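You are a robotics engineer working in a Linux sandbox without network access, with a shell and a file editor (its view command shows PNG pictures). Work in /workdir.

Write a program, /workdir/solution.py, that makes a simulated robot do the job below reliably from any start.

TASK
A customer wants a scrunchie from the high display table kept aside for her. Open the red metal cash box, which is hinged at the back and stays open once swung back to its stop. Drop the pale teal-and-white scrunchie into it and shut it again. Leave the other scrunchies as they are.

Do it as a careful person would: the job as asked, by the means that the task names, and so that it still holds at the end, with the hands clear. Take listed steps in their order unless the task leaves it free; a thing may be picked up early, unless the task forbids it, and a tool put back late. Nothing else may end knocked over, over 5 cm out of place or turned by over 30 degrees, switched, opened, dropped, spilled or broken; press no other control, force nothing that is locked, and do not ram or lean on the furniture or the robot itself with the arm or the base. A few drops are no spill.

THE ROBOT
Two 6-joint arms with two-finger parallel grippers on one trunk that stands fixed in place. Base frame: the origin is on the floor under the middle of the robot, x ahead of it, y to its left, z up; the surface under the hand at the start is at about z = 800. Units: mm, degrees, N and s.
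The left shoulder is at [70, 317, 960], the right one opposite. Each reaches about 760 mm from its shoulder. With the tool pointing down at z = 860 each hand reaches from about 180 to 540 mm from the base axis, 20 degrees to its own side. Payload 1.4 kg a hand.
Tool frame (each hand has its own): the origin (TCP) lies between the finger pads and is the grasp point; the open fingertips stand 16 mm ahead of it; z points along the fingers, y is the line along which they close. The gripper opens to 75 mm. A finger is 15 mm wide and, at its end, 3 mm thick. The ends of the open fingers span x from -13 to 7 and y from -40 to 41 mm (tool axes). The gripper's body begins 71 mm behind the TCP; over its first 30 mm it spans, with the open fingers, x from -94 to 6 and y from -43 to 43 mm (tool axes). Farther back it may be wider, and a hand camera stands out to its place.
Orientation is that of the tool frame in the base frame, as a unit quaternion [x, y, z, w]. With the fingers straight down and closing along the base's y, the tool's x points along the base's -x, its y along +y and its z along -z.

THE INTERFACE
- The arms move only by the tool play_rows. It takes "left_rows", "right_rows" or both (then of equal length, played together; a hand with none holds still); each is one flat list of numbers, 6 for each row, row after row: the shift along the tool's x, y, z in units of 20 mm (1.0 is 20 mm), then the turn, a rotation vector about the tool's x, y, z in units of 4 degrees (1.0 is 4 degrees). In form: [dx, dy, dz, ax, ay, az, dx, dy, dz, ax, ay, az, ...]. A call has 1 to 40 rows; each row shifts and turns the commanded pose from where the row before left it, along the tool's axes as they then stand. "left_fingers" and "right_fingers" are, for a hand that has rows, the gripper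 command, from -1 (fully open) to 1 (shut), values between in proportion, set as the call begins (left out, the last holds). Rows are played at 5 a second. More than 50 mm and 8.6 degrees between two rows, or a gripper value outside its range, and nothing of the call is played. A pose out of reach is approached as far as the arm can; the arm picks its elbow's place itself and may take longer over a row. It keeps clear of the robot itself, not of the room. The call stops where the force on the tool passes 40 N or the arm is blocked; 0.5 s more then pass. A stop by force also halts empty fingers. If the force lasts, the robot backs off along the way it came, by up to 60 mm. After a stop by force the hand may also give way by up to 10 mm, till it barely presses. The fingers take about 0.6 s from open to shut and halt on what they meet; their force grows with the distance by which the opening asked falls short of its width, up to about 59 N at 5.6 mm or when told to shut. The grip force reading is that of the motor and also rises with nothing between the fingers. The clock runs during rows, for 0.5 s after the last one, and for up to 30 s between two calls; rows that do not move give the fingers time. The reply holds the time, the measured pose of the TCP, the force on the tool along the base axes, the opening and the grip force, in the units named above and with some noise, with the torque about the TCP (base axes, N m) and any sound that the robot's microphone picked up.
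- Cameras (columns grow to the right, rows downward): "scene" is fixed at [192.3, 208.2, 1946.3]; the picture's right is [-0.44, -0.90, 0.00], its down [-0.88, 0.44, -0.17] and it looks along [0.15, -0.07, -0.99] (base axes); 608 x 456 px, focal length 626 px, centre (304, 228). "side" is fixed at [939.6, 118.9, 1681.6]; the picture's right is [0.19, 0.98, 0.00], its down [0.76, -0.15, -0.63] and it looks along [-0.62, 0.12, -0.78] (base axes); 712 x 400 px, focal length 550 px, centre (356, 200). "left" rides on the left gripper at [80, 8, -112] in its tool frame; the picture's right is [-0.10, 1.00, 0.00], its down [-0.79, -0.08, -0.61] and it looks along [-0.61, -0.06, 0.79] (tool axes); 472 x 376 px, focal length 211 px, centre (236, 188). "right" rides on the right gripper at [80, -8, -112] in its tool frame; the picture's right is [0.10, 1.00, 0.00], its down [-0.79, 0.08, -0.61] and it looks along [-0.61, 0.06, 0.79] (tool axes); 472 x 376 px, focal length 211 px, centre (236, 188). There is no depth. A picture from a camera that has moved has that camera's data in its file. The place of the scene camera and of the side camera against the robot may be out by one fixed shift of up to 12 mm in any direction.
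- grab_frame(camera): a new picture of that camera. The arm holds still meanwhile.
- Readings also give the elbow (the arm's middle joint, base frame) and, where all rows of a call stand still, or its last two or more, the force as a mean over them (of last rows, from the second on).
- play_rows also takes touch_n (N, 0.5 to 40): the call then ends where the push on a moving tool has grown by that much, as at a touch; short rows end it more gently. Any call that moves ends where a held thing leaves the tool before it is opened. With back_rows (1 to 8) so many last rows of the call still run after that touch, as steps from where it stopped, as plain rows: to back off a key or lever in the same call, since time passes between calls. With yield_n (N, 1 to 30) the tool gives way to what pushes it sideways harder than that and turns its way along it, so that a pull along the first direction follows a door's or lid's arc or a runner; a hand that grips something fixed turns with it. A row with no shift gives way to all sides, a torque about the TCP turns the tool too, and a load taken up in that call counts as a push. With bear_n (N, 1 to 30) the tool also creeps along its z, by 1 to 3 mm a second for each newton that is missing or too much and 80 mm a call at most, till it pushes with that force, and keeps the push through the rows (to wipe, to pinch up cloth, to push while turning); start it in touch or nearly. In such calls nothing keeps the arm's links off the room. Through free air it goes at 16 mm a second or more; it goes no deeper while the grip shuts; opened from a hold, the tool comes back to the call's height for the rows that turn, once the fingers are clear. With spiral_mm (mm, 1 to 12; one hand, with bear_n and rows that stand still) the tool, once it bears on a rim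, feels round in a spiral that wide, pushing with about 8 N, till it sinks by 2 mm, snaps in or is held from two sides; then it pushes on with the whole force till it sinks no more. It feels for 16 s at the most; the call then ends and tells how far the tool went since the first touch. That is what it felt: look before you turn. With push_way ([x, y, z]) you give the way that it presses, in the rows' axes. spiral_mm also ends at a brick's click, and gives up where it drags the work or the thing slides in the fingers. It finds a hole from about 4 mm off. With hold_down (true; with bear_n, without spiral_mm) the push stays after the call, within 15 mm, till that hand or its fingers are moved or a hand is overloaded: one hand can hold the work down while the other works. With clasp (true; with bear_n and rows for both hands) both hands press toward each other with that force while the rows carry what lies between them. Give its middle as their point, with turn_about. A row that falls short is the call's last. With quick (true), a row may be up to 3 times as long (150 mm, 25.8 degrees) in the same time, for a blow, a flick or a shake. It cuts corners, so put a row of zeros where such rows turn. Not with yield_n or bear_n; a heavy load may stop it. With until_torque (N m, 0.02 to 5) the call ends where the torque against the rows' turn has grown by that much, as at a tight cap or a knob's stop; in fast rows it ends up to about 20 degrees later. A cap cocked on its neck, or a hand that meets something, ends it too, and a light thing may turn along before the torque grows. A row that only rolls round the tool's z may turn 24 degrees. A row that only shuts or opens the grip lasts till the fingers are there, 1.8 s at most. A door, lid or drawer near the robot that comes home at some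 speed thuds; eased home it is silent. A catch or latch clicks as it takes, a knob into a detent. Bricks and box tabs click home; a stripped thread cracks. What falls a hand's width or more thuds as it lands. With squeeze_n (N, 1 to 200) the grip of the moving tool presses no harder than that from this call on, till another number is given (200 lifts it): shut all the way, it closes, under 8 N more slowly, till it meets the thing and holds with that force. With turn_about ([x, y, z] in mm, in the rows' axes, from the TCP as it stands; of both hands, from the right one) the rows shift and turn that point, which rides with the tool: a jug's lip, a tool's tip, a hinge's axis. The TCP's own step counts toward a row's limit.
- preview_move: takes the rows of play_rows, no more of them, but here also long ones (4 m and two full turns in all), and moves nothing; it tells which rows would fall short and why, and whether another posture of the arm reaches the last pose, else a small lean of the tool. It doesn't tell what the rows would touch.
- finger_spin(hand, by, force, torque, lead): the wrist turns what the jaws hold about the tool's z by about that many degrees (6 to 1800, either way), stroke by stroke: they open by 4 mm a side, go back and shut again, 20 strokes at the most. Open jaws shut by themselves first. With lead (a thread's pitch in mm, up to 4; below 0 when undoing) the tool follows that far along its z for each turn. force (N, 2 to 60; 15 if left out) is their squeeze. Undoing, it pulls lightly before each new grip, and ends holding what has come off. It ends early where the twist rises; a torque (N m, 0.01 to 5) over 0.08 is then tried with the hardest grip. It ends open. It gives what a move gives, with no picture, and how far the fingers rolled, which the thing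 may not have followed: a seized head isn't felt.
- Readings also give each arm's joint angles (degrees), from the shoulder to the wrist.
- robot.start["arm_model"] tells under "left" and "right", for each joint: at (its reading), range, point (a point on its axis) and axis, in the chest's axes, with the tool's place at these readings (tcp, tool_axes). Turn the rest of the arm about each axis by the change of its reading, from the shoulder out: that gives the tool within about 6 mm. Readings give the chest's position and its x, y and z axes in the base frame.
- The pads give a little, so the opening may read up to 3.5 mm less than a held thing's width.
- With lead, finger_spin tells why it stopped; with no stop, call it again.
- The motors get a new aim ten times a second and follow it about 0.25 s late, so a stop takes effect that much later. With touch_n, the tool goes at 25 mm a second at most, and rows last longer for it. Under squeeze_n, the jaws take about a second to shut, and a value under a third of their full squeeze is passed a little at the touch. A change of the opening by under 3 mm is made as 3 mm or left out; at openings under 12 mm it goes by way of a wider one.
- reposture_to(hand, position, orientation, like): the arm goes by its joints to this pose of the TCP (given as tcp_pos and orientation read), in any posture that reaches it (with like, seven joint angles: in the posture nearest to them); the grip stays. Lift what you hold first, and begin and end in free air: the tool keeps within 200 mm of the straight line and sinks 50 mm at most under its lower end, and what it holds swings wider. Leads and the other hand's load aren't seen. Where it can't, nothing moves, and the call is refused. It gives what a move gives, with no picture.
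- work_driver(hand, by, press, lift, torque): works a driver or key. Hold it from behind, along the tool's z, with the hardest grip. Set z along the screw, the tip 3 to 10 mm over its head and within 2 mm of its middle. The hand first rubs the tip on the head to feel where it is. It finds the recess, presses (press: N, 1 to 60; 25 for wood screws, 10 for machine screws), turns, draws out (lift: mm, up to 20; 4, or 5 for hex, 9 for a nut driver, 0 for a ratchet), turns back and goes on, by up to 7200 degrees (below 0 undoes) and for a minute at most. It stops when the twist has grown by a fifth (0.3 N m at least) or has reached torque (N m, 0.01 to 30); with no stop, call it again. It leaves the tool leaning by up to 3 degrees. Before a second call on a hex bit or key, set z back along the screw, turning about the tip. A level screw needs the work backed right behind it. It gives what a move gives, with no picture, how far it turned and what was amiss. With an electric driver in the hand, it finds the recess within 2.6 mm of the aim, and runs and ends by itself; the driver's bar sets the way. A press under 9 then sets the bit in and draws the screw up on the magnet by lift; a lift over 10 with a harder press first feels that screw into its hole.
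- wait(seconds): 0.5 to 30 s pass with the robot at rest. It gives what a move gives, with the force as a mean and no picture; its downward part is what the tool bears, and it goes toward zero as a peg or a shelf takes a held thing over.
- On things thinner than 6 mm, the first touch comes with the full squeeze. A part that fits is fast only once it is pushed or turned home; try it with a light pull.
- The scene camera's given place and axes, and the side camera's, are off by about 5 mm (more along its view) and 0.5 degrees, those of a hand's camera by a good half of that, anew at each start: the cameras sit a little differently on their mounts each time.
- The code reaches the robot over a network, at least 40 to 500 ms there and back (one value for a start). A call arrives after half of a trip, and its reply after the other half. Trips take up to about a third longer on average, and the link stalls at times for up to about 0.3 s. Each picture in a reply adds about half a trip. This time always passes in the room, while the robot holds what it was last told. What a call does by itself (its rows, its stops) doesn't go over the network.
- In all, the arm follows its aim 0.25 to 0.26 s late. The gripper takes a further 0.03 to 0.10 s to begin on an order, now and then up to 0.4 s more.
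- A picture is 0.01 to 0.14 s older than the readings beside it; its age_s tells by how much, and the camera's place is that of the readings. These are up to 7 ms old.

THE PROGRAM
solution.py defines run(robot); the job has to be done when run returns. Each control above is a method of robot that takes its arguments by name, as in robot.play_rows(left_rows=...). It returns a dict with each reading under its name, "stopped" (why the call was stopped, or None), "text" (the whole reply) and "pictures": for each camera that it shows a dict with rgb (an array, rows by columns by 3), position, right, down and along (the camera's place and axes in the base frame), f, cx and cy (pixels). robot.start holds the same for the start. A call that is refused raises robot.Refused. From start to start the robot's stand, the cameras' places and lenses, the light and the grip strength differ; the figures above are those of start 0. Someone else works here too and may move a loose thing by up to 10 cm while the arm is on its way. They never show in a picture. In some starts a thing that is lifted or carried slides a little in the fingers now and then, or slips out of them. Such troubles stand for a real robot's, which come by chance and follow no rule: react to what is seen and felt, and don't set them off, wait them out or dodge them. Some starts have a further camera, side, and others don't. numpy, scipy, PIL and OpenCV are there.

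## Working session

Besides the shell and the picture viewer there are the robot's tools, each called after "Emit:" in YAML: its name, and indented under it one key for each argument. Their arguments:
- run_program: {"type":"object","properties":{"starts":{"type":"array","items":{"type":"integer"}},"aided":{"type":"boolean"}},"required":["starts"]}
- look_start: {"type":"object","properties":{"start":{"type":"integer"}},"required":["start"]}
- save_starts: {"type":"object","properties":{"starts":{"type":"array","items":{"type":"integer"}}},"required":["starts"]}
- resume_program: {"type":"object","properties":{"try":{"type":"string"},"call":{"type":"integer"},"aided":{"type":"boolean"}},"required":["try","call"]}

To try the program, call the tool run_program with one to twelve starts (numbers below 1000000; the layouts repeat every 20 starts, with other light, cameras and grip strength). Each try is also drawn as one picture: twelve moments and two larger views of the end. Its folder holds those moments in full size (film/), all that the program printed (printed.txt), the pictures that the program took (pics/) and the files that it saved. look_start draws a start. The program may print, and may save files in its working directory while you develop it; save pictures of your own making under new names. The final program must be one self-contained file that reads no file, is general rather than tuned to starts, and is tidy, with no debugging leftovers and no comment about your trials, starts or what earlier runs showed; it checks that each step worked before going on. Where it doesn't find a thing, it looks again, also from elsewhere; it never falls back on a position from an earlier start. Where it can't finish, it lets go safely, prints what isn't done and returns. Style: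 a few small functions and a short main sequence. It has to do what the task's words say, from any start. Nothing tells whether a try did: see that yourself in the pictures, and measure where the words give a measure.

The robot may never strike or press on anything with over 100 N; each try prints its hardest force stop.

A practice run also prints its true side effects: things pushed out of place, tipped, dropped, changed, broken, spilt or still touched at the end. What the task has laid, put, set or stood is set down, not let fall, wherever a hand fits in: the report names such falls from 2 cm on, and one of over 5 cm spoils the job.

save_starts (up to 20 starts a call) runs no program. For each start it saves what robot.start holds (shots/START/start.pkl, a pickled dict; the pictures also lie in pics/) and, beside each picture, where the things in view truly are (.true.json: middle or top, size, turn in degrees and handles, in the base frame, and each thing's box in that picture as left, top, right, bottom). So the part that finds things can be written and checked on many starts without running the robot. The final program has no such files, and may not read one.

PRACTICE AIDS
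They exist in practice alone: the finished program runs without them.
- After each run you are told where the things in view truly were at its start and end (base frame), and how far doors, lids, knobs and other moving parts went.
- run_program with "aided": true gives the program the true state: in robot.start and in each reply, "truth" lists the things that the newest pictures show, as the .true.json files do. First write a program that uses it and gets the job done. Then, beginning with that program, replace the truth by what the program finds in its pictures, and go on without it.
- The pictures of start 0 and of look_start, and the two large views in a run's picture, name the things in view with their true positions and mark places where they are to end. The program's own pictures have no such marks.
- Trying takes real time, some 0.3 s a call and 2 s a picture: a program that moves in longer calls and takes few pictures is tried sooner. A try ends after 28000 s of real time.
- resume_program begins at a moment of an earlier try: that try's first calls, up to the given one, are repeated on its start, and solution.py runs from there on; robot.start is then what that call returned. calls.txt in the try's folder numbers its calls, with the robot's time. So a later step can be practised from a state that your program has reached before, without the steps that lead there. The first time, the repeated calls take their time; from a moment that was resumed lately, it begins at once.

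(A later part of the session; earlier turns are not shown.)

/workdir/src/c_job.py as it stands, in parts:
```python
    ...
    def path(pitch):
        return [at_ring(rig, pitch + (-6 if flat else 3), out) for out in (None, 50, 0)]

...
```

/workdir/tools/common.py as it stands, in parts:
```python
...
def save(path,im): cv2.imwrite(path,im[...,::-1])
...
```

Emit:
run_program:
  starts: [64,65,66,67,68,69,70,71,72,73,295,315]

```text
start 64: the program ran to its end; ended at 230 s after 133 calls; force stops 0; side effects: none; picture: runs/075_start64/film.png
truly, at the start (base frame, mm): scrunchie middle [497.0, 473.0, 971.0], turned -10.0 degrees; cash box middle [457.0, 243.0, 826.0], turned -79.0 degrees; shoe riser middle [515.0, -407.0, 828.0], turned 100.0 degrees; sneaker middle [516.0, -412.0, 904.0], turned 94.0 degrees; zip pouch middle [503.0, -165.0, 857.0], turned 100.0 degrees; sneaker middle [656.0, -400.0, 848.0], turned 92.0 degrees; scrunchie middle [458.0, 502.0, 943.0], turned -110.0 degrees; scrunchie middle [489.0, 601.0, 943.0], turned -160.0 degrees; sweater on a hanger middle [156.0, 942.0, 941.0], turned 86.0 degrees; sweater on a hanger middle [111.0, 945.0, 941.0], turned 86.0 degrees; quilted handbag middle [484.0, 25.0, 880.0], turned 100.0 degrees; visor middle [689.0, -121.0, 836.0], turned 96.0 degrees; sweater on a hanger middle [65.0, 949.0, 941.0], turned 86.0 degrees; pedestal tray middle [521.0, 534.0, 873.0], turned 100.0 degrees; woven shoulder bag middle [436.0, 11.0, 1072.0], turned 100.0 degrees; scrunchie middle [526.0, 563.0, 971.0], turned -60.0 degrees
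truly, at the end (base frame, mm): scrunchie middle [455.0, 294.0, 817.0], turned -10.0 degrees; cash box middle [457.0, 248.0, 827.0], turned -79.0 degrees; scrunchie middle [458.0, 503.0, 943.0], turned -110.0 degrees; scrunchie middle [489.0, 601.0, 943.0], turned -160.0 degrees; scrunchie middle [526.0, 563.0, 971.0], turned -60.0 degrees; woven shoulder bag middle [436.0, 11.0, 1072.0], turned 100.0 degrees; pedestal tray middle [521.0, 534.0, 873.0], turned 100.0 degrees; zip pouch middle [503.0, -165.0, 857.0], turned 100.0 degrees; scrunchie middle [559.0, 469.0, 943.0], turned 100.0 degrees; cash box lid middle [455.0, 247.0, 876.0], turned to -0.0 degrees (shut 0.0, open 105.0); sneaker middle [516.0, -412.0, 904.0], turned 94.0 degrees; shoe riser middle [515.0, -407.0, 828.0], turned 100.0 degrees; scrunchie middle [585.0, 565.0, 943.0], turned 150.0 degrees; quilted handbag middle [484.0, 25.0, 880.0], turned 100.0 degrees
truly, parts that move: cash box lid turns from 0 (shut) to 105 (open) degrees: -0 at the start, -0 to 105 on the way, -0 at the end
Done.

start 65: the program ran to its end; ended at 214 s after 109 calls; force stops 0; side effects: none; picture: runs/075_start65/film.png
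truly, at the start (base frame, mm): scrunchie middle [461.0, 438.0, 971.0], turned -10.0 degrees; cash box middle [422.0, 208.0, 826.0], turned -79.0 degrees; zip pouch middle [467.0, -201.0, 857.0], turned 100.0 degrees; shoe riser middle [479.0, -443.0, 828.0], turned 100.0 degrees; sneaker middle [480.0, -448.0, 904.0], turned 94.0 degrees; scrunchie middle [423.0, 467.0, 943.0], turned -110.0 degrees; scrunchie middle [454.0, 566.0, 943.0], turned -160.0 degrees; quilted handbag middle [449.0, -10.0, 880.0], turned 100.0 degrees; pedestal tray middle [486.0, 498.0, 873.0], turned 100.0 degrees; woven shoulder bag middle [401.0, -24.0, 1072.0], turned 100.0 degrees; scrunchie middle [491.0, 528.0, 971.0], turned -60.0 degrees; sneaker middle [620.0, -436.0, 848.0], turned 92.0 degrees; visor middle [654.0, -157.0, 836.0], turned 96.0 degrees; sweater on a hanger middle [121.0, 907.0, 941.0], turned 86.0 degrees; scrunchie middle [523.0, 434.0, 943.0], turned 100.0 degrees; sweater on a hanger middle [75.0, 910.0, 941.0], turned 86.0 degrees
truly, at the end (base frame, mm): scrunchie middle [426.0, 254.0, 817.0], turned -13.0 degrees; cash box middle [428.0, 209.0, 827.0], turned -78.0 degrees; scrunchie middle [422.0, 467.0, 943.0], turned -110.0 degrees; scrunchie middle [454.0, 566.0, 943.0], turned -160.0 degrees; scrunchie middle [491.0, 528.0, 971.0], turned -60.0 degrees; woven shoulder bag middle [401.0, -24.0, 1072.0], turned 100.0 degrees; pedestal tray middle [486.0, 498.0, 873.0], turned 100.0 degrees; zip pouch middle [467.0, -201.0, 857.0], turned 100.0 degrees; scrunchie middle [523.0, 434.0, 943.0], turned 100.0 degrees; scrunchie middle [550.0, 530.0, 943.0], turned 150.0 degrees; sneaker middle [480.0, -448.0, 904.0], turned 94.0 degrees; cash box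 lid middle [426.0, 209.0, 876.0], turned to -0.0 degrees (shut 0.0, open 105.0); shoe riser middle [479.0, -443.0, 828.0], turned 100.0 degrees; quilted handbag middle [449.0, -11.0, 880.0], turned 100.0 degrees; trucker cap middle [450.0, 12.0, 1292.0], turned 110.0 degrees
truly, parts that move: cash box lid turns from 0 (shut) to 105 (open) degrees: -0 at the start, -0 to 105 on the way, -0 at the end
Done.

start 66: the program ran to its end; ended at 208 s after 115 calls; force stops 0; side effects: none; picture: runs/075_start66/film.png
truly, at the start (base frame, mm): scrunchie middle [426.0, 403.0, 971.0], turned -10.0 degrees; cash box middle [386.0, 172.0, 826.0], turned -79.0 degrees; zip pouch middle [432.0, -236.0, 857.0], turned 100.0 degrees; shoe riser middle [444.0, -478.0, 828.0], turned 100.0 degrees; sneaker middle [445.0, -483.0, 904.0], turned 94.0 degrees; scrunchie middle [387.0, 432.0, 943.0], turned -110.0 degrees; scrunchie middle [418.0, 531.0, 943.0], turned -160.0 degrees; quilted handbag middle [414.0, -46.0, 880.0], turned 100.0 degrees; woven shoulder bag middle [365.0, -59.0, 1072.0], turned 100.0 degrees; pedestal tray middle [451.0, 463.0, 873.0], turned 100.0 degrees; scrunchie middle [456.0, 492.0, 971.0], turned -60.0 degrees; visor middle [618.0, -192.0, 836.0], turned 96.0 degrees; sneaker middle [585.0, -471.0, 848.0], turned 92.0 degrees; sweater on a hanger middle [85.0, 871.0, 941.0], turned 86.0 degrees; sweater on a hanger middle [40.0, 875.0, 941.0], turned 86.0 degrees; scrunchie middle [488.0, 398.0, 943.0], turned 100.0 degrees
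truly, at the end (base frame, mm): scrunchie middle [394.0, 224.0, 817.0], turned -9.0 degrees; cash box middle [392.0, 177.0, 827.0], turned -77.0 degrees; scrunchie middle [387.0, 432.0, 943.0], turned -110.0 degrees; scrunchie middle [418.0, 531.0, 943.0], turned -160.0 degrees; woven shoulder bag middle [365.0, -59.0, 1072.0], turned 100.0 degrees; scrunchie middle [456.0, 492.0, 971.0], turned -60.0 degrees; pedestal tray middle [451.0, 463.0, 873.0], turned 100.0 degrees; zip pouch middle [432.0, -236.0, 857.0], turned 100.0 degrees; scrunchie middle [489.0, 399.0, 943.0], turned 100.0 degrees; scrunchie middle [514.0, 495.0, 943.0], turned 150.0 degrees; quilted handbag middle [415.0, -47.0, 880.0], turned 100.0 degrees; sneaker middle [445.0, -483.0, 904.0], turned 94.0 degrees; shoe riser middle [444.0, -478.0, 828.0], turned 100.0 degrees; trucker cap middle [414.0, -24.0, 1292.0], turned 110.0 degrees; cash box lid middle [390.0, 176.0, 876.0], turned to -0.0 degrees (shut 0.0, open 105.0); sweater on a hanger middle [85.0, 871.0, 941.0], turned 86.0 degrees
truly, parts that move: cash box lid turns from 0 (shut) to 105 (open) degrees: -0 at the start, -0 to 105 on the way, -0 at the end
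Done.

start 67: the program ran to its end; ended at 160 s after 89 calls; force stops 0; side effects: none; picture: runs/075_start67/film.png
truly, at the start (base frame, mm): scrunchie middle [497.0, 473.0, 971.0], turned -10.0 degrees; cash box middle [457.0, 243.0, 826.0], turned -79.0 degrees; shoe riser middle [515.0, -407.0, 828.0], turned 100.0 degrees; sneaker middle [516.0, -412.0, 904.0], turned 94.0 degrees; zip pouch middle [503.0, -165.0, 857.0], turned 100.0 degrees; sneaker middle [656.0, -400.0, 848.0], turned 92.0 degrees; scrunchie middle [458.0, 502.0, 943.0], turned -110.0 degrees; scrunchie middle [489.0, 601.0, 943.0], turned -160.0 degrees; sweater on a hanger middle [156.0, 942.0, 941.0], turned 86.0 degrees; sweater on a hanger middle [111.0, 945.0, 941.0], turned 86.0 degrees; quilted handbag middle [484.0, 25.0, 880.0], turned 100.0 degrees; visor middle [689.0, -121.0, 836.0], turned 96.0 degrees; pedestal tray middle [521.0, 534.0, 873.0], turned 100.0 degrees; woven shoulder bag middle [436.0, 11.0, 1072.0], turned 100.0 degrees; scrunchie middle [526.0, 563.0, 971.0], turned -60.0 degrees; sweater on a hanger middle [65.0, 949.0, 941.0], turned 86.0 degrees
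truly, at the end (base frame, mm): scrunchie middle [453.0, 286.0, 817.0], turned -12.0 degrees; cash box middle [454.0, 243.0, 827.0], turned -79.0 degrees; scrunchie middle [458.0, 502.0, 943.0], turned -110.0 degrees; scrunchie middle [489.0, 601.0, 943.0], turned -160.0 degrees; scrunchie middle [526.0, 563.0, 971.0], turned -60.0 degrees; pedestal tray middle [521.0, 534.0, 873.0], turned 100.0 degrees; woven shoulder bag middle [436.0, 11.0, 1072.0], turned 100.0 degrees; zip pouch middle [503.0, -165.0, 857.0], turned 100.0 degrees; scrunchie middle [559.0, 469.0, 943.0], turned 100.0 degrees; cash box lid middle [452.0, 242.0, 876.0], turned to -0.0 degrees (shut 0.0, open 105.0); sneaker middle [516.0, -412.0, 904.0], turned 94.0 degrees; shoe riser middle [515.0, -407.0, 828.0], turned 100.0 degrees; scrunchie middle [585.0, 565.0, 943.0], turned 150.0 degrees; quilted handbag middle [484.0, 25.0, 880.0], turned 100.0 degrees
truly, parts that move: cash box lid turns from 0 (shut) to 105 (open) degrees: -0 at the start, -0 to 105 on the way, -0 at the end
Done.

start 68: the program ran to its end; ended at 186 s after 104 calls; force stops 0; side effects: none; picture: runs/075_start68/film.png
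truly, at the start (base frame, mm): scrunchie middle [455.0, 443.0, 971.0], turned -14.0 degrees; cash box middle [422.0, 208.0, 826.0], turned -79.0 degrees; zip pouch middle [467.0, -201.0, 857.0], turned 100.0 degrees; shoe riser middle [479.0, -443.0, 828.0], turned 100.0 degrees; sneaker middle [480.0, -448.0, 904.0], turned 94.0 degrees; scrunchie middle [419.0, 475.0, 943.0], turned -114.0 degrees; scrunchie middle [458.0, 571.0, 943.0], turned -164.0 degrees; quilted handbag middle [449.0, -10.0, 880.0], turned 100.0 degrees; pedestal tray middle [485.0, 502.0, 873.0], turned 95.0 degrees; woven shoulder bag middle [401.0, -24.0, 1072.0], turned 100.0 degrees; scrunchie middle [492.0, 530.0, 971.0], turned -64.0 degrees; sneaker middle [620.0, -436.0, 848.0], turned 92.0 degrees; visor middle [654.0, -157.0, 836.0], turned 96.0 degrees; sweater on a hanger middle [121.0, 907.0, 941.0], turned 86.0 degrees; scrunchie middle [517.0, 434.0, 943.0], turned 96.0 degrees; sweater on a hanger middle [75.0, 910.0, 941.0], turned 86.0 degrees
truly, at the end (base frame, mm): scrunchie middle [430.0, 250.0, 817.0], turned -18.0 degrees; cash box middle [434.0, 209.0, 827.0], turned -77.0 degrees; scrunchie middle [419.0, 475.0, 943.0], turned -114.0 degrees; scrunchie middle [458.0, 571.0, 943.0], turned -164.0 degrees; scrunchie middle [492.0, 530.0, 971.0], turned -64.0 degrees; woven shoulder bag middle [401.0, -24.0, 1072.0], turned 100.0 degrees; pedestal tray middle [485.0, 502.0, 873.0], turned 95.0 degrees; scrunchie middle [518.0, 434.0, 943.0], turned 96.0 degrees; zip pouch middle [467.0, -201.0, 857.0], turned 100.0 degrees; scrunchie middle [551.0, 528.0, 943.0], turned 146.0 degrees; cash box lid middle [432.0, 208.0, 876.0], turned to -0.0 degrees (shut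 0.0, open 105.0); sneaker middle [480.0, -448.0, 904.0], turned 94.0 degrees; quilted handbag middle [449.0, -13.0, 880.0], turned 101.0 degrees; shoe riser middle [479.0, -443.0, 828.0], turned 100.0 degrees; trucker cap middle [450.0, 12.0, 1292.0], turned 110.0 degrees
truly, parts that move: cash box lid turns from 0 (shut) to 105 (open) degrees: -0 at the start, -0 to 105 on the way, -0 at the end
Done.

start 69: the simulator could not run this start; take another

start 70: the program ran to its end; ended at 303 s after 184 calls; force stops 0; side effects: none; picture: runs/075_start70/film.png
truly, at the start (base frame, mm): scrunchie middle [497.0, 473.0, 971.0], turned -10.0 degrees; cash box middle [457.0, 243.0, 826.0], turned -79.0 degrees; shoe riser middle [515.0, -407.0, 828.0], turned 100.0 degrees; sneaker middle [516.0, -412.0, 904.0], turned 94.0 degrees; zip pouch middle [503.0, -165.0, 857.0], turned 100.0 degrees; sneaker middle [656.0, -400.0, 848.0], turned 92.0 degrees; scrunchie middle [458.0, 502.0, 943.0], turned -110.0 degrees; scrunchie middle [489.0, 601.0, 943.0], turned -160.0 degrees; sweater on a hanger middle [156.0, 942.0, 941.0], turned 86.0 degrees; sweater on a hanger middle [111.0, 945.0, 941.0], turned 86.0 degrees; quilted handbag middle [484.0, 25.0, 880.0], turned 100.0 degrees; visor middle [689.0, -121.0, 836.0], turned 96.0 degrees; pedestal tray middle [521.0, 534.0, 873.0], turned 100.0 degrees; woven shoulder bag middle [436.0, 11.0, 1072.0], turned 100.0 degrees; scrunchie middle [526.0, 563.0, 971.0], turned -60.0 degrees; buckle sandal middle [766.0, -423.0, 834.0], turned 112.0 degrees
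truly, at the end (base frame, mm): scrunchie middle [458.0, 292.0, 817.0], turned -9.0 degrees; cash box middle [460.0, 247.0, 826.0], turned -79.0 degrees; scrunchie middle [458.0, 502.0, 943.0], turned -110.0 degrees; scrunchie middle [489.0, 601.0, 943.0], turned -160.0 degrees; scrunchie middle [526.0, 563.0, 971.0], turned -60.0 degrees; woven shoulder bag middle [436.0, 11.0, 1072.0], turned 100.0 degrees; pedestal tray middle [521.0, 534.0, 873.0], turned 100.0 degrees; zip pouch middle [503.0, -165.0, 857.0], turned 100.0 degrees; scrunchie middle [559.0, 469.0, 943.0], turned 100.0 degrees; cash box lid middle [458.0, 246.0, 876.0], turned to -0.0 degrees (shut 0.0, open 105.0); sneaker middle [516.0, -412.0, 904.0], turned 94.0 degrees; shoe riser middle [515.0, -407.0, 828.0], turned 100.0 degrees; scrunchie middle [585.0, 565.0, 943.0], turned 150.0 degrees; quilted handbag middle [485.0, 23.0, 880.0], turned 100.0 degrees
truly, parts that move: cash box lid turns from 0 (shut) to 105 (open) degrees: -0 at the start, -0 to 105 on the way, -0 at the end
Done.

start 71: the program ran to its end; ended at 196 s after 122 calls; force stops 0; side effects: none; picture: runs/075_start71/film.png
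truly, at the start (base frame, mm): scrunchie middle [461.0, 438.0, 971.0], turned -10.0 degrees; cash box middle [422.0, 208.0, 826.0], turned -79.0 degrees; zip pouch middle [467.0, -201.0, 857.0], turned 100.0 degrees; shoe riser middle [479.0, -443.0, 828.0], turned 100.0 degrees; sneaker middle [480.0, -448.0, 904.0], turned 94.0 degrees; scrunchie middle [423.0, 467.0, 943.0], turned -110.0 degrees; scrunchie middle [454.0, 566.0, 943.0], turned -160.0 degrees; quilted handbag middle [449.0, -10.0, 880.0], turned 100.0 degrees; woven shoulder bag middle [401.0, -24.0, 1072.0], turned 100.0 degrees; pedestal tray middle [486.0, 498.0, 873.0], turned 100.0 degrees; scrunchie middle [491.0, 528.0, 971.0], turned -60.0 degrees; sneaker middle [620.0, -436.0, 848.0], turned 92.0 degrees; visor middle [654.0, -157.0, 836.0], turned 96.0 degrees; sweater on a hanger middle [121.0, 907.0, 941.0], turned 86.0 degrees; scrunchie middle [523.0, 434.0, 943.0], turned 100.0 degrees; sweater on a hanger middle [75.0, 910.0, 941.0], turned 86.0 degrees
truly, at the end (base frame, mm): scrunchie middle [432.0, 256.0, 817.0], turned -15.0 degrees; cash box middle [434.0, 210.0, 827.0], turned -77.0 degrees; scrunchie middle [423.0, 468.0, 943.0], turned -110.0 degrees; scrunchie middle [454.0, 566.0, 943.0], turned -160.0 degrees; scrunchie middle [491.0, 528.0, 971.0], turned -60.0 degrees; woven shoulder bag middle [401.0, -24.0, 1072.0], turned 100.0 degrees; pedestal tray middle [486.0, 498.0, 873.0], turned 100.0 degrees; scrunchie middle [523.0, 434.0, 943.0], turned 100.0 degrees; zip pouch middle [467.0, -201.0, 857.0], turned 100.0 degrees; scrunchie middle [550.0, 530.0, 943.0], turned 150.0 degrees; sneaker middle [480.0, -448.0, 904.0], turned 94.0 degrees; cash box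 lid middle [432.0, 209.0, 876.0], turned to -0.0 degrees (shut 0.0, open 105.0); shoe riser middle [479.0, -443.0, 828.0], turned 100.0 degrees; quilted handbag middle [449.0, -12.0, 880.0], turned 100.0 degrees; trucker cap middle [450.0, 12.0, 1292.0], turned 110.0 degrees
truly, parts that move: cash box lid turns from 0 (shut) to 105 (open) degrees: -0 at the start, -0 to 105 on the way, -0 at the end
Done.

start 72: the program ran to its end; ended at 220 s after 132 calls; force stops 0; side effects: none; picture: runs/075_start72/film.png
truly, at the start (base frame, mm): scrunchie middle [497.0, 473.0, 971.0], turned -10.0 degrees; cash box middle [457.0, 243.0, 826.0], turned -79.0 degrees; shoe riser middle [515.0, -407.0, 828.0], turned 100.0 degrees; sneaker middle [516.0, -412.0, 904.0], turned 94.0 degrees; zip pouch middle [503.0, -165.0, 857.0], turned 100.0 degrees; sneaker middle [656.0, -400.0, 848.0], turned 92.0 degrees; scrunchie middle [458.0, 502.0, 943.0], turned -110.0 degrees; scrunchie middle [489.0, 601.0, 943.0], turned -160.0 degrees; sweater on a hanger middle [156.0, 942.0, 941.0], turned 86.0 degrees; sweater on a hanger middle [111.0, 945.0, 941.0], turned 86.0 degrees; quilted handbag middle [484.0, 25.0, 880.0], turned 100.0 degrees; visor middle [689.0, -121.0, 836.0], turned 96.0 degrees; woven shoulder bag middle [436.0, 11.0, 1072.0], turned 100.0 degrees; pedestal tray middle [521.0, 534.0, 873.0], turned 100.0 degrees; scrunchie middle [526.0, 563.0, 971.0], turned -60.0 degrees; buckle sandal middle [766.0, -423.0, 834.0], turned 112.0 degrees
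truly, at the end (base frame, mm): scrunchie middle [459.0, 300.0, 817.0], turned -3.0 degrees; cash box middle [462.0, 249.0, 827.0], turned -78.0 degrees; scrunchie middle [458.0, 502.0, 943.0], turned -110.0 degrees; scrunchie middle [489.0, 601.0, 943.0], turned -160.0 degrees; scrunchie middle [526.0, 563.0, 971.0], turned -60.0 degrees; pedestal tray middle [521.0, 534.0, 873.0], turned 100.0 degrees; scrunchie middle [559.0, 469.0, 943.0], turned 100.0 degrees; woven shoulder bag middle [436.0, 11.0, 1072.0], turned 100.0 degrees; zip pouch middle [503.0, -165.0, 857.0], turned 100.0 degrees; cash box lid middle [459.0, 248.0, 876.0], turned to -0.0 degrees (shut 0.0, open 105.0); sneaker middle [516.0, -412.0, 904.0], turned 94.0 degrees; scrunchie middle [585.0, 565.0, 943.0], turned 150.0 degrees; shoe riser middle [515.0, -407.0, 828.0], turned 100.0 degrees; quilted handbag middle [484.0, 25.0, 880.0], turned 100.0 degrees
truly, parts that move: cash box lid turns from 0 (shut) to 105 (open) degrees: -0 at the start, -0 to 105 on the way, -0 at the end
Done.

start 73: the program ran to its end; ended at 210 s after 126 calls; force stops 0; side effects: none; picture: runs/075_start73/film.png
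truly, at the start (base frame, mm): scrunchie middle [461.0, 438.0, 971.0], turned -10.0 degrees; cash box middle [422.0, 208.0, 826.0], turned -79.0 degrees; zip pouch middle [467.0, -201.0, 857.0], turned 100.0 degrees; shoe riser middle [479.0, -443.0, 828.0], turned 100.0 degrees; sneaker middle [480.0, -448.0, 904.0], turned 94.0 degrees; scrunchie middle [423.0, 467.0, 943.0], turned -110.0 degrees; scrunchie middle [454.0, 566.0, 943.0], turned -160.0 degrees; quilted handbag middle [449.0, -10.0, 880.0], turned 100.0 degrees; pedestal tray middle [486.0, 498.0, 873.0], turned 100.0 degrees; woven shoulder bag middle [401.0, -24.0, 1072.0], turned 100.0 degrees; scrunchie middle [491.0, 528.0, 971.0], turned -60.0 degrees; sneaker middle [620.0, -436.0, 848.0], turned 92.0 degrees; visor middle [654.0, -157.0, 836.0], turned 96.0 degrees; scrunchie middle [523.0, 434.0, 943.0], turned 100.0 degrees; sweater on a hanger middle [121.0, 907.0, 941.0], turned 86.0 degrees; scrunchie middle [550.0, 530.0, 943.0], turned 150.0 degrees
truly, at the end (base frame, mm): scrunchie middle [421.0, 249.0, 817.0], turned -18.0 degrees; cash box middle [420.0, 205.0, 827.0], turned -80.0 degrees; scrunchie middle [422.0, 468.0, 943.0], turned -110.0 degrees; scrunchie middle [454.0, 566.0, 943.0], turned -160.0 degrees; scrunchie middle [491.0, 528.0, 971.0], turned -60.0 degrees; woven shoulder bag middle [401.0, -24.0, 1072.0], turned 100.0 degrees; pedestal tray middle [486.0, 498.0, 873.0], turned 100.0 degrees; zip pouch middle [467.0, -201.0, 857.0], turned 100.0 degrees; scrunchie middle [524.0, 433.0, 943.0], turned 100.0 degrees; scrunchie middle [550.0, 530.0, 943.0], turned 150.0 degrees; sneaker middle [480.0, -448.0, 904.0], turned 94.0 degrees; cash box lid middle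 [418.0, 205.0, 876.0], turned to -0.0 degrees (shut 0.0, open 105.0); quilted handbag middle [450.0, -17.0, 880.0], turned 100.0 degrees; shoe riser middle [479.0, -443.0, 828.0], turned 100.0 degrees; trucker cap middle [450.0, 12.0, 1292.0], turned 110.0 degrees
truly, parts that move: cash box lid turns from 0 (shut) to 105 (open) degrees: -0 at the start, -0 to 105 on the way, -0 at the end
Done.

start 295: the simulator could not run this start; take another

start 315: the simulator could not run this start; take another
```

```bash
cd /workdir; head -c 700 runs/075_start70/calls.txt; echo; for d in runs/075_*; do echo "== ${d##*/} scene looks: $(grep -c 'scene' $d/calls.txt) reposture: $(grep -c reposture $d/calls.txt)"; grep -iE 'stopp|left the|thud|click|block' $d/calls.txt | cut -c1-160 | head; done
```

```text
1 2.5 s play_rows
2 3.3 s play_rows
3 3.5 s grab_frame
4 6.9 s grab_frame
5 7.5 s grab_frame
6 10.9 s play_rows
7 11.1 s grab_frame
8 14.9 s play_rows
9 15.0 s grab_frame
10 18.1 s play_rows
11 18.3 s grab_frame
12 20.8 s play_rows
13 22.5 s play_rows
14 24.1 s play_rows
15 25.2 s play_rows
16 26.3 s play_rows
17 27.3 s play_rows
18 29.8 s play_rows
19 30.6 s play_rows
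20 32.9 s play_rows
21 33.1 s grab_frame
22 41.5 s play_rows
23 41.7 s grab_frame
24 42.9 s preview_move
25 45.4 s play_rows
26 45.5 s grab_frame
27 48.6 s play_rows
28 50.7 s play_rows
29 53.0 s play_rows
30 53.1 s grab_frame
31 55.5 s play_rows
32 55.7 s grab_frame
33 58.2 s play_rows
34 58.4 s grab_frame
35 60.0 s play_rows
== 075_start64 scene looks: 0 reposture: 1
== 075_start65 scene looks: 0 reposture: 1
== 075_start66 scene looks: 0 reposture: 0
== 075_start67 scene looks: 0 reposture: 0
== 075_start68 scene looks: 0 reposture: 0
== 075_start70 scene looks: 0 reposture: 3
== 075_start71 scene looks: 0 reposture: 0
== 075_start72 scene looks: 0 reposture: 1
== 075_start73 scene looks: 0 reposture: 1
```

View /workdir/runs/075_start70/film.png

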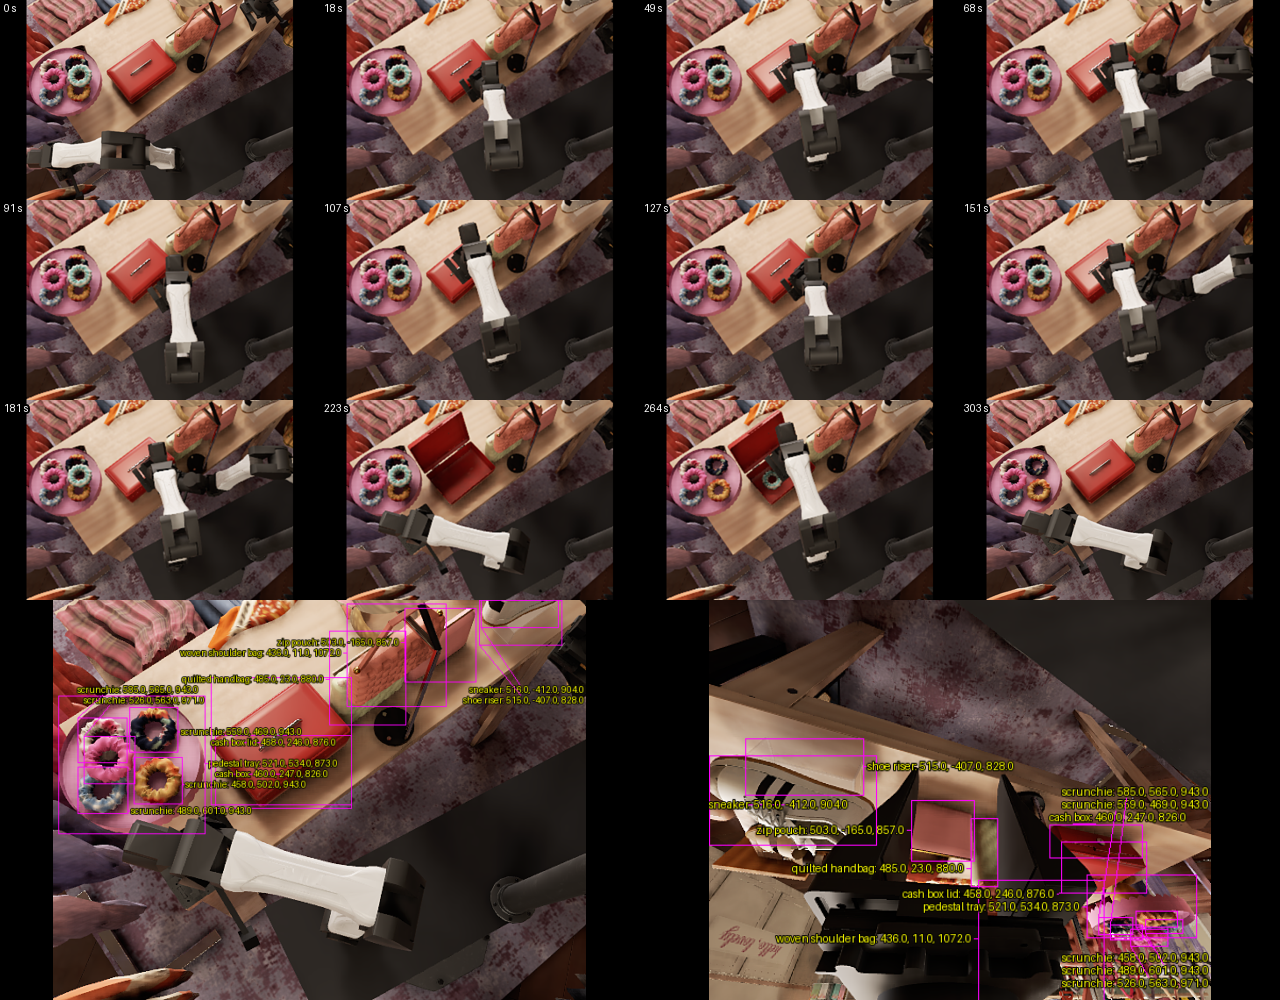

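```bash
cd /workdir; ls runs/075_start70/pics | grep png | tr '\n' ' '; sed -n '35,75p' runs/075_start70/calls.txt | tr '\n' '|'; python3 - <<'E'
from PIL import Image, ImageDraw
import glob,os
fs=[f for f in sorted(glob.glob('runs/075_start70/pics/*.png'))]
fs=[f for f in fs if 'left' in f][7:27]
o=Image.new('RGB',(5*300,4*240))
for k,f in enumerate(fs):
    i=Image.open(f).convert('RGB').resize((300,239)); ImageDraw.Draw(i).text((4,4),os.path.basename(f),fill=(0,255,0)); o.paste(i,((k%5)*300,(k//5)*240))
o.save('view/m70.png')
E
```

```text
000_left.png 000_right.png 000_scene.png 000_side.png 003_scene.png 004_side.png 005_right.png 008_left.png 010_left.png 013_left.png 025_left.png 028_right.png 031_right.png 036_left.png 039_left.png 041_left.png 043_left.png 046_left.png 048_left.png 050_left.png 053_left.png 055_left.png 057_left.png 071_left.png 075_scene.png 076_side.png 079_left.png 083_scene.png 084_side.png 085_right.png 088_left.png 090_left.png 093_left.png 106_left.png 109_right.png 112_right.png 117_left.png 119_left.png 121_left.png 124_left.png 126_left.png 128_left.png 130_left.png 132_left.png 135_left.png 142_left.png 144_left.png 162_left.png 166_scene.png 167_side.png 172_left.png 174_left.png 182_left.png 188_left.png 197_left.png 198_left.png 202_left.png 211_left.png 35 60.0 s play_rows|36 60.2 s grab_frame|37 62.0 s play_rows|38 62.2 s grab_frame|39 64.0 s play_rows|40 64.1 s grab_frame|41 65.9 s play_rows|42 66.0 s grab_frame|43 67.8 s play_rows|44 68.0 s grab_frame|45 69.8 s play_rows|46 70.0 s grab_frame|47 71.9 s play_rows|48 72.0 s grab_frame|49 74.3 s play_rows|50 75.2 s play_rows|51 77.2 s play_rows|52 85.5 s play_rows|53 86.4 s reposture_to|54 87.2 s play_rows|55 89.7 s play_rows|56 91.4 s play_rows|57 92.9 s play_rows|58 93.7 s reposture_to|59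 93.9 s grab_frame|60 97.0 s play_rows|61 99.4 s play_rows|62 99.6 s grab_frame|63 103.2 s grab_frame|64 106.6 s play_rows|65 106.8 s grab_frame|66 109.8 s play_rows|67 112.5 s play_rows|68 112.6 s grab_frame|69 115.9 s grab_frame|70 116.5 s grab_frame|71 120.0 s play_rows|72 120.1 s grab_frame|73 123.5 s play_rows|74 123.7 s grab_frame|75 126.9 s play_rows|
```

View /workdir/view/m70.png

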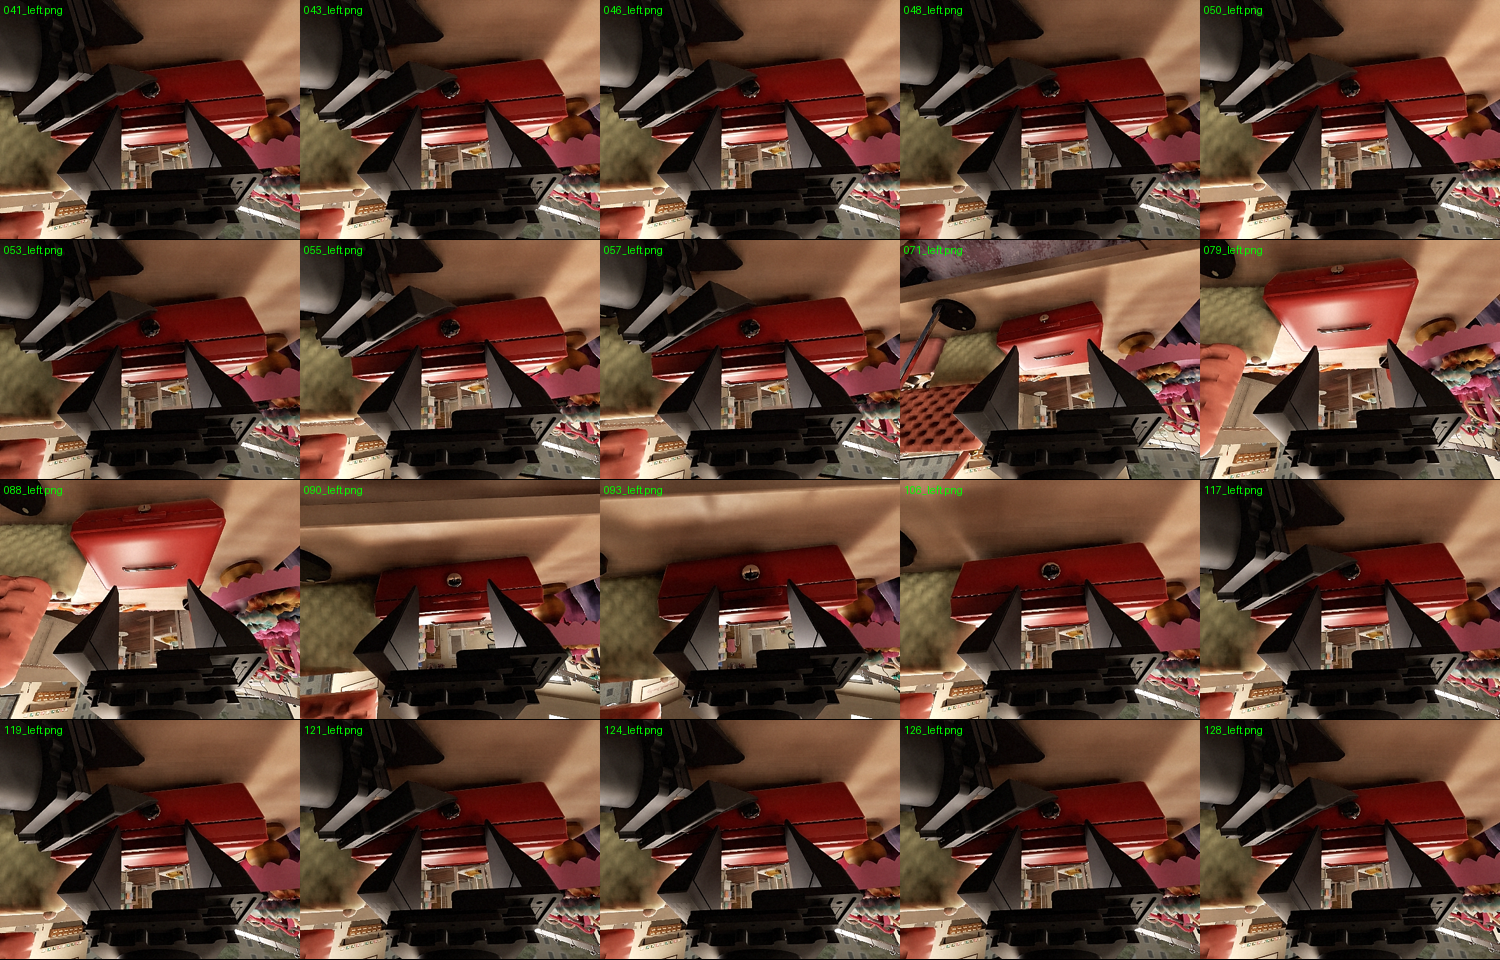

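Emit:
run_program:
  starts: [335,355,375,395,415,435,74,76,77]

```text
start 335: the simulator could not run this start; take another

start 355: the simulator could not run this start; take another

start 375: the program ran to its end; ended at 204 s after 152 calls; force stops 0; side effects: none; picture: runs/076_start375/film.png
truly, at the start (base frame, mm): scrunchie middle [736.0, -116.0, 971.0], turned -55.0 degrees; cash box middle [545.0, -251.0, 826.0], turned -124.0 degrees; cash box lid middle [543.0, -250.0, 876.0], turned to -0.0 degrees (shut 0.0, open 105.0); quilted handbag middle [410.0, -425.0, 880.0], turned 55.0 degrees; woven shoulder bag middle [366.0, -400.0, 1072.0], turned 55.0 degrees; zip pouch middle [288.0, -572.0, 857.0], turned 55.0 degrees; scrunchie middle [729.0, -69.0, 943.0], turned -155.0 degrees; scrunchie middle [777.0, -163.0, 943.0], turned 55.0 degrees; sweater on a hanger middle [737.0, 559.0, 941.0], turned 41.0 degrees; pedestal tray middle [796.0, -91.0, 873.0], turned 55.0 degrees; sweater on a hanger middle [767.0, 525.0, 941.0], turned 41.0 degrees; sweater on a hanger middle [797.0, 490.0, 941.0], turned 41.0 degrees; visor middle [451.0, -673.0, 836.0], turned 51.0 degrees
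truly, at the end (base frame, mm): scrunchie middle [578.0, -242.0, 817.0], turned -103.0 degrees; cash box middle [548.0, -249.0, 826.0], turned -125.0 degrees; woven shoulder bag middle [366.0, -400.0, 1072.0], turned 55.0 degrees; quilted handbag middle [410.0, -425.0, 880.0], turned 55.0 degrees; trucker cap middle [426.0, -410.0, 1292.0], turned 65.0 degrees; cash box lid middle [546.0, -248.0, 876.0], turned to -0.0 degrees (shut 0.0, open 105.0); zip pouch middle [288.0, -572.0, 857.0], turned 55.0 degrees
truly, parts that move: cash box lid turns from 0 (shut) to 105 (open) degrees: -0 at the start, -0 to 105 on the way, -0 at the end
Done.

start 395: the program ran to its end; ended at 210 s after 153 calls; force stops 0; side effects: none; picture: runs/076_start395/film.png
truly, at the start (base frame, mm): scrunchie middle [736.0, -116.0, 971.0], turned -55.0 degrees; cash box middle [545.0, -251.0, 826.0], turned -124.0 degrees; cash box lid middle [543.0, -250.0, 876.0], turned to -0.0 degrees (shut 0.0, open 105.0); quilted handbag middle [410.0, -425.0, 880.0], turned 55.0 degrees; woven shoulder bag middle [366.0, -400.0, 1072.0], turned 55.0 degrees; zip pouch middle [288.0, -572.0, 857.0], turned 55.0 degrees; scrunchie middle [729.0, -69.0, 943.0], turned -155.0 degrees; scrunchie middle [777.0, -163.0, 943.0], turned 55.0 degrees; sweater on a hanger middle [737.0, 559.0, 941.0], turned 41.0 degrees; pedestal tray middle [796.0, -91.0, 873.0], turned 55.0 degrees; sweater on a hanger middle [767.0, 525.0, 941.0], turned 41.0 degrees; sweater on a hanger middle [797.0, 490.0, 941.0], turned 41.0 degrees; visor middle [451.0, -673.0, 836.0], turned 51.0 degrees
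truly, at the end (base frame, mm): scrunchie middle [572.0, -235.0, 817.0], turned -106.0 degrees; cash box middle [539.0, -240.0, 826.0], turned -123.0 degrees; woven shoulder bag middle [366.0, -400.0, 1072.0], turned 55.0 degrees; quilted handbag middle [410.0, -425.0, 880.0], turned 55.0 degrees; trucker cap middle [426.0, -410.0, 1292.0], turned 65.0 degrees; cash box lid middle [537.0, -239.0, 876.0], turned to -0.0 degrees (shut 0.0, open 105.0); zip pouch middle [288.0, -572.0, 857.0], turned 55.0 degrees
truly, parts that move: cash box lid turns from 0 (shut) to 105 (open) degrees: -0 at the start, -0 to 105 on the way, -0 at the end
Done.

start 415: the simulator could not run this start; take another

start 435: the program ran to its end; ended at 214 s after 161 calls; force stops 1, the hardest at 40 N; side effects: none; picture: runs/076_start435/film.png
truly, at the start (base frame, mm): scrunchie middle [736.0, -116.0, 971.0], turned -55.0 degrees; cash box middle [545.0, -251.0, 826.0], turned -124.0 degrees; cash box lid middle [543.0, -250.0, 876.0], turned to -0.0 degrees (shut 0.0, open 105.0); quilted handbag middle [410.0, -425.0, 880.0], turned 55.0 degrees; woven shoulder bag middle [366.0, -400.0, 1072.0], turned 55.0 degrees; zip pouch middle [288.0, -572.0, 857.0], turned 55.0 degrees; scrunchie middle [729.0, -69.0, 943.0], turned -155.0 degrees; scrunchie middle [777.0, -163.0, 943.0], turned 55.0 degrees; sweater on a hanger middle [737.0, 559.0, 941.0], turned 41.0 degrees; pedestal tray middle [796.0, -91.0, 873.0], turned 55.0 degrees; sweater on a hanger middle [767.0, 525.0, 941.0], turned 41.0 degrees; sweater on a hanger middle [797.0, 490.0, 941.0], turned 41.0 degrees; visor middle [451.0, -673.0, 836.0], turned 51.0 degrees
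truly, at the end (base frame, mm): scrunchie middle [522.0, -260.0, 817.0], turned -97.0 degrees; cash box middle [539.0, -241.0, 826.0], turned -120.0 degrees; woven shoulder bag middle [366.0, -400.0, 1072.0], turned 55.0 degrees; quilted handbag middle [410.0, -425.0, 880.0], turned 55.0 degrees; trucker cap middle [426.0, -410.0, 1292.0], turned 65.0 degrees; cash box lid middle [537.0, -240.0, 876.0], turned to -0.0 degrees (shut 0.0, open 105.0); zip pouch middle [288.0, -572.0, 857.0], turned 55.0 degrees
truly, parts that move: cash box lid turns from 0 (shut) to 105 (open) degrees: -0 at the start, -0 to 105 on the way, -0 at the end
Done.

start 74: the program ran to its end; ended at 150 s after 76 calls; force stops 0; side effects: float box was pushed out of place; picture: runs/076_start74/film.png
truly, at the start (base frame, mm): scrunchie middle [497.0, 473.0, 971.0], turned -10.0 degrees; cash box middle [457.0, 243.0, 826.0], turned -79.0 degrees; shoe riser middle [515.0, -407.0, 828.0], turned 100.0 degrees; sneaker middle [516.0, -412.0, 904.0], turned 94.0 degrees; zip pouch middle [503.0, -165.0, 857.0], turned 100.0 degrees; scrunchie middle [458.0, 502.0, 943.0], turned -110.0 degrees; scrunchie middle [489.0, 601.0, 943.0], turned -160.0 degrees; sweater on a hanger middle [156.0, 942.0, 941.0], turned 86.0 degrees; sweater on a hanger middle [111.0, 945.0, 941.0], turned 86.0 degrees; quilted handbag middle [484.0, 25.0, 880.0], turned 100.0 degrees; visor middle [689.0, -121.0, 836.0], turned 96.0 degrees; sweater on a hanger middle [65.0, 949.0, 941.0], turned 86.0 degrees; woven shoulder bag middle [436.0, 11.0, 1072.0], turned 100.0 degrees; pedestal tray middle [521.0, 534.0, 873.0], turned 100.0 degrees; scrunchie middle [526.0, 563.0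, 971.0], turned -60.0 degrees; sweater on a hanger middle [20.0, 952.0, 941.0], turned 86.0 degrees
truly, at the end (base frame, mm): scrunchie middle [497.0, 473.0, 971.0], turned -10.0 degrees; cash box middle [480.0, 302.0, 827.0], turned -80.0 degrees; scrunchie middle [458.0, 502.0, 943.0], turned -110.0 degrees; scrunchie middle [489.0, 601.0, 943.0], turned -160.0 degrees; woven shoulder bag middle [436.0, 11.0, 1072.0], turned 100.0 degrees; scrunchie middle [526.0, 563.0, 971.0], turned -60.0 degrees; zip pouch middle [503.0, -165.0, 857.0], turned 100.0 degrees; pedestal tray middle [521.0, 534.0, 873.0], turned 100.0 degrees; cash box lid middle [477.0, 301.0, 876.0], turned to -0.0 degrees (shut 0.0, open 105.0); scrunchie middle [558.0, 469.0, 943.0], turned 100.0 degrees; sneaker middle [516.0, -412.0, 904.0], turned 94.0 degrees; shoe riser middle [515.0, -407.0, 828.0], turned 100.0 degrees; scrunchie middle [585.0, 565.0, 943.0], turned 150.0 degrees; quilted handbag middle [484.0, 25.0, 880.0], turned 100.0 degrees
truly, parts that move: cash box lid turns from 0 (shut) to 105 (open) degrees: -0 at the start, -0 to 0.1 on the way, -0 at the end
Stopped: the cash box was not made out from close by
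Not done: open the cash box, put the teal scrunchie into it, shut the cash box

start 76: the program ran to its end; ended at 200 s after 116 calls; force stops 0; side effects: none; picture: runs/076_start76/film.png
truly, at the start (base frame, mm): scrunchie middle [461.0, 438.0, 971.0], turned -10.0 degrees; cash box middle [422.0, 208.0, 826.0], turned -79.0 degrees; zip pouch middle [467.0, -201.0, 857.0], turned 100.0 degrees; shoe riser middle [479.0, -443.0, 828.0], turned 100.0 degrees; sneaker middle [480.0, -448.0, 904.0], turned 94.0 degrees; scrunchie middle [423.0, 467.0, 943.0], turned -110.0 degrees; scrunchie middle [454.0, 566.0, 943.0], turned -160.0 degrees; quilted handbag middle [449.0, -10.0, 880.0], turned 100.0 degrees; woven shoulder bag middle [401.0, -24.0, 1072.0], turned 100.0 degrees; pedestal tray middle [486.0, 498.0, 873.0], turned 100.0 degrees; scrunchie middle [491.0, 528.0, 971.0], turned -60.0 degrees; sneaker middle [620.0, -436.0, 848.0], turned 92.0 degrees; sweater on a hanger middle [121.0, 907.0, 941.0], turned 86.0 degrees; visor middle [654.0, -157.0, 836.0], turned 96.0 degrees; sweater on a hanger middle [75.0, 910.0, 941.0], turned 86.0 degrees; scrunchie middle [523.0, 434.0, 943.0], turned 100.0 degrees
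truly, at the end (base frame, mm): scrunchie middle [429.0, 255.0, 817.0], turned -8.0 degrees; cash box middle [432.0, 204.0, 827.0], turned -78.0 degrees; scrunchie middle [422.0, 467.0, 943.0], turned -110.0 degrees; scrunchie middle [454.0, 566.0, 943.0], turned -160.0 degrees; scrunchie middle [491.0, 528.0, 971.0], turned -60.0 degrees; woven shoulder bag middle [401.0, -24.0, 1072.0], turned 100.0 degrees; pedestal tray middle [486.0, 498.0, 873.0], turned 100.0 degrees; zip pouch middle [467.0, -201.0, 857.0], turned 100.0 degrees; scrunchie middle [523.0, 434.0, 943.0], turned 100.0 degrees; scrunchie middle [550.0, 530.0, 943.0], turned 150.0 degrees; sneaker middle [480.0, -448.0, 904.0], turned 94.0 degrees; shoe riser middle [479.0, -443.0, 828.0], turned 100.0 degrees; quilted handbag middle [450.0, -16.0, 880.0], turned 100.0 degrees; cash box lid middle [430.0, 204.0, 876.0], turned to -0.0 degrees (shut 0.0, open 105.0); trucker cap middle [450.0, 12.0, 1292.0], turned 110.0 degrees
truly, parts that move: cash box lid turns from 0 (shut) to 105 (open) degrees: -0 at the start, -0 to 105 on the way, -0 at the end
Done.

start 77: the program ran to its end; ended at 185 s after 116 calls; force stops 0; side effects: none; picture: runs/076_start77/film.png
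truly, at the start (base frame, mm): scrunchie middle [461.0, 438.0, 971.0], turned -10.0 degrees; cash box middle [422.0, 208.0, 826.0], turned -79.0 degrees; zip pouch middle [467.0, -201.0, 857.0], turned 100.0 degrees; shoe riser middle [479.0, -443.0, 828.0], turned 100.0 degrees; sneaker middle [480.0, -448.0, 904.0], turned 94.0 degrees; scrunchie middle [423.0, 467.0, 943.0], turned -110.0 degrees; scrunchie middle [454.0, 566.0, 943.0], turned -160.0 degrees; quilted handbag middle [449.0, -10.0, 880.0], turned 100.0 degrees; woven shoulder bag middle [401.0, -24.0, 1072.0], turned 100.0 degrees; pedestal tray middle [486.0, 498.0, 873.0], turned 100.0 degrees; scrunchie middle [491.0, 528.0, 971.0], turned -60.0 degrees; sneaker middle [620.0, -436.0, 848.0], turned 92.0 degrees; visor middle [654.0, -157.0, 836.0], turned 96.0 degrees; scrunchie middle [523.0, 434.0, 943.0], turned 100.0 degrees; sweater on a hanger middle [121.0, 907.0, 941.0], turned 86.0 degrees; sweater on a hanger middle [75.0, 910.0, 941.0], turned 86.0 degrees
truly, at the end (base frame, mm): scrunchie middle [434.0, 255.0, 817.0], turned -15.0 degrees; cash box middle [432.0, 208.0, 826.0], turned -77.0 degrees; scrunchie middle [422.0, 468.0, 943.0], turned -110.0 degrees; scrunchie middle [454.0, 566.0, 943.0], turned -160.0 degrees; scrunchie middle [491.0, 528.0, 971.0], turned -60.0 degrees; woven shoulder bag middle [401.0, -24.0, 1072.0], turned 100.0 degrees; pedestal tray middle [486.0, 498.0, 873.0], turned 100.0 degrees; scrunchie middle [524.0, 434.0, 943.0], turned 101.0 degrees; zip pouch middle [467.0, -201.0, 857.0], turned 100.0 degrees; scrunchie middle [550.0, 530.0, 943.0], turned 150.0 degrees; cash box lid middle [430.0, 208.0, 876.0], turned to -0.0 degrees (shut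 0.0, open 105.0); sneaker middle [480.0, -448.0, 904.0], turned 94.0 degrees; quilted handbag middle [449.0, -13.0, 880.0], turned 100.0 degrees; shoe riser middle [479.0, -443.0, 828.0], turned 100.0 degrees; trucker cap middle [450.0, 12.0, 1292.0], turned 110.0 degrees
truly, parts that move: cash box lid turns from 0 (shut) to 105 (open) degrees: -0 at the start, -0 to 105 on the way, -0 at the end
Done.
```

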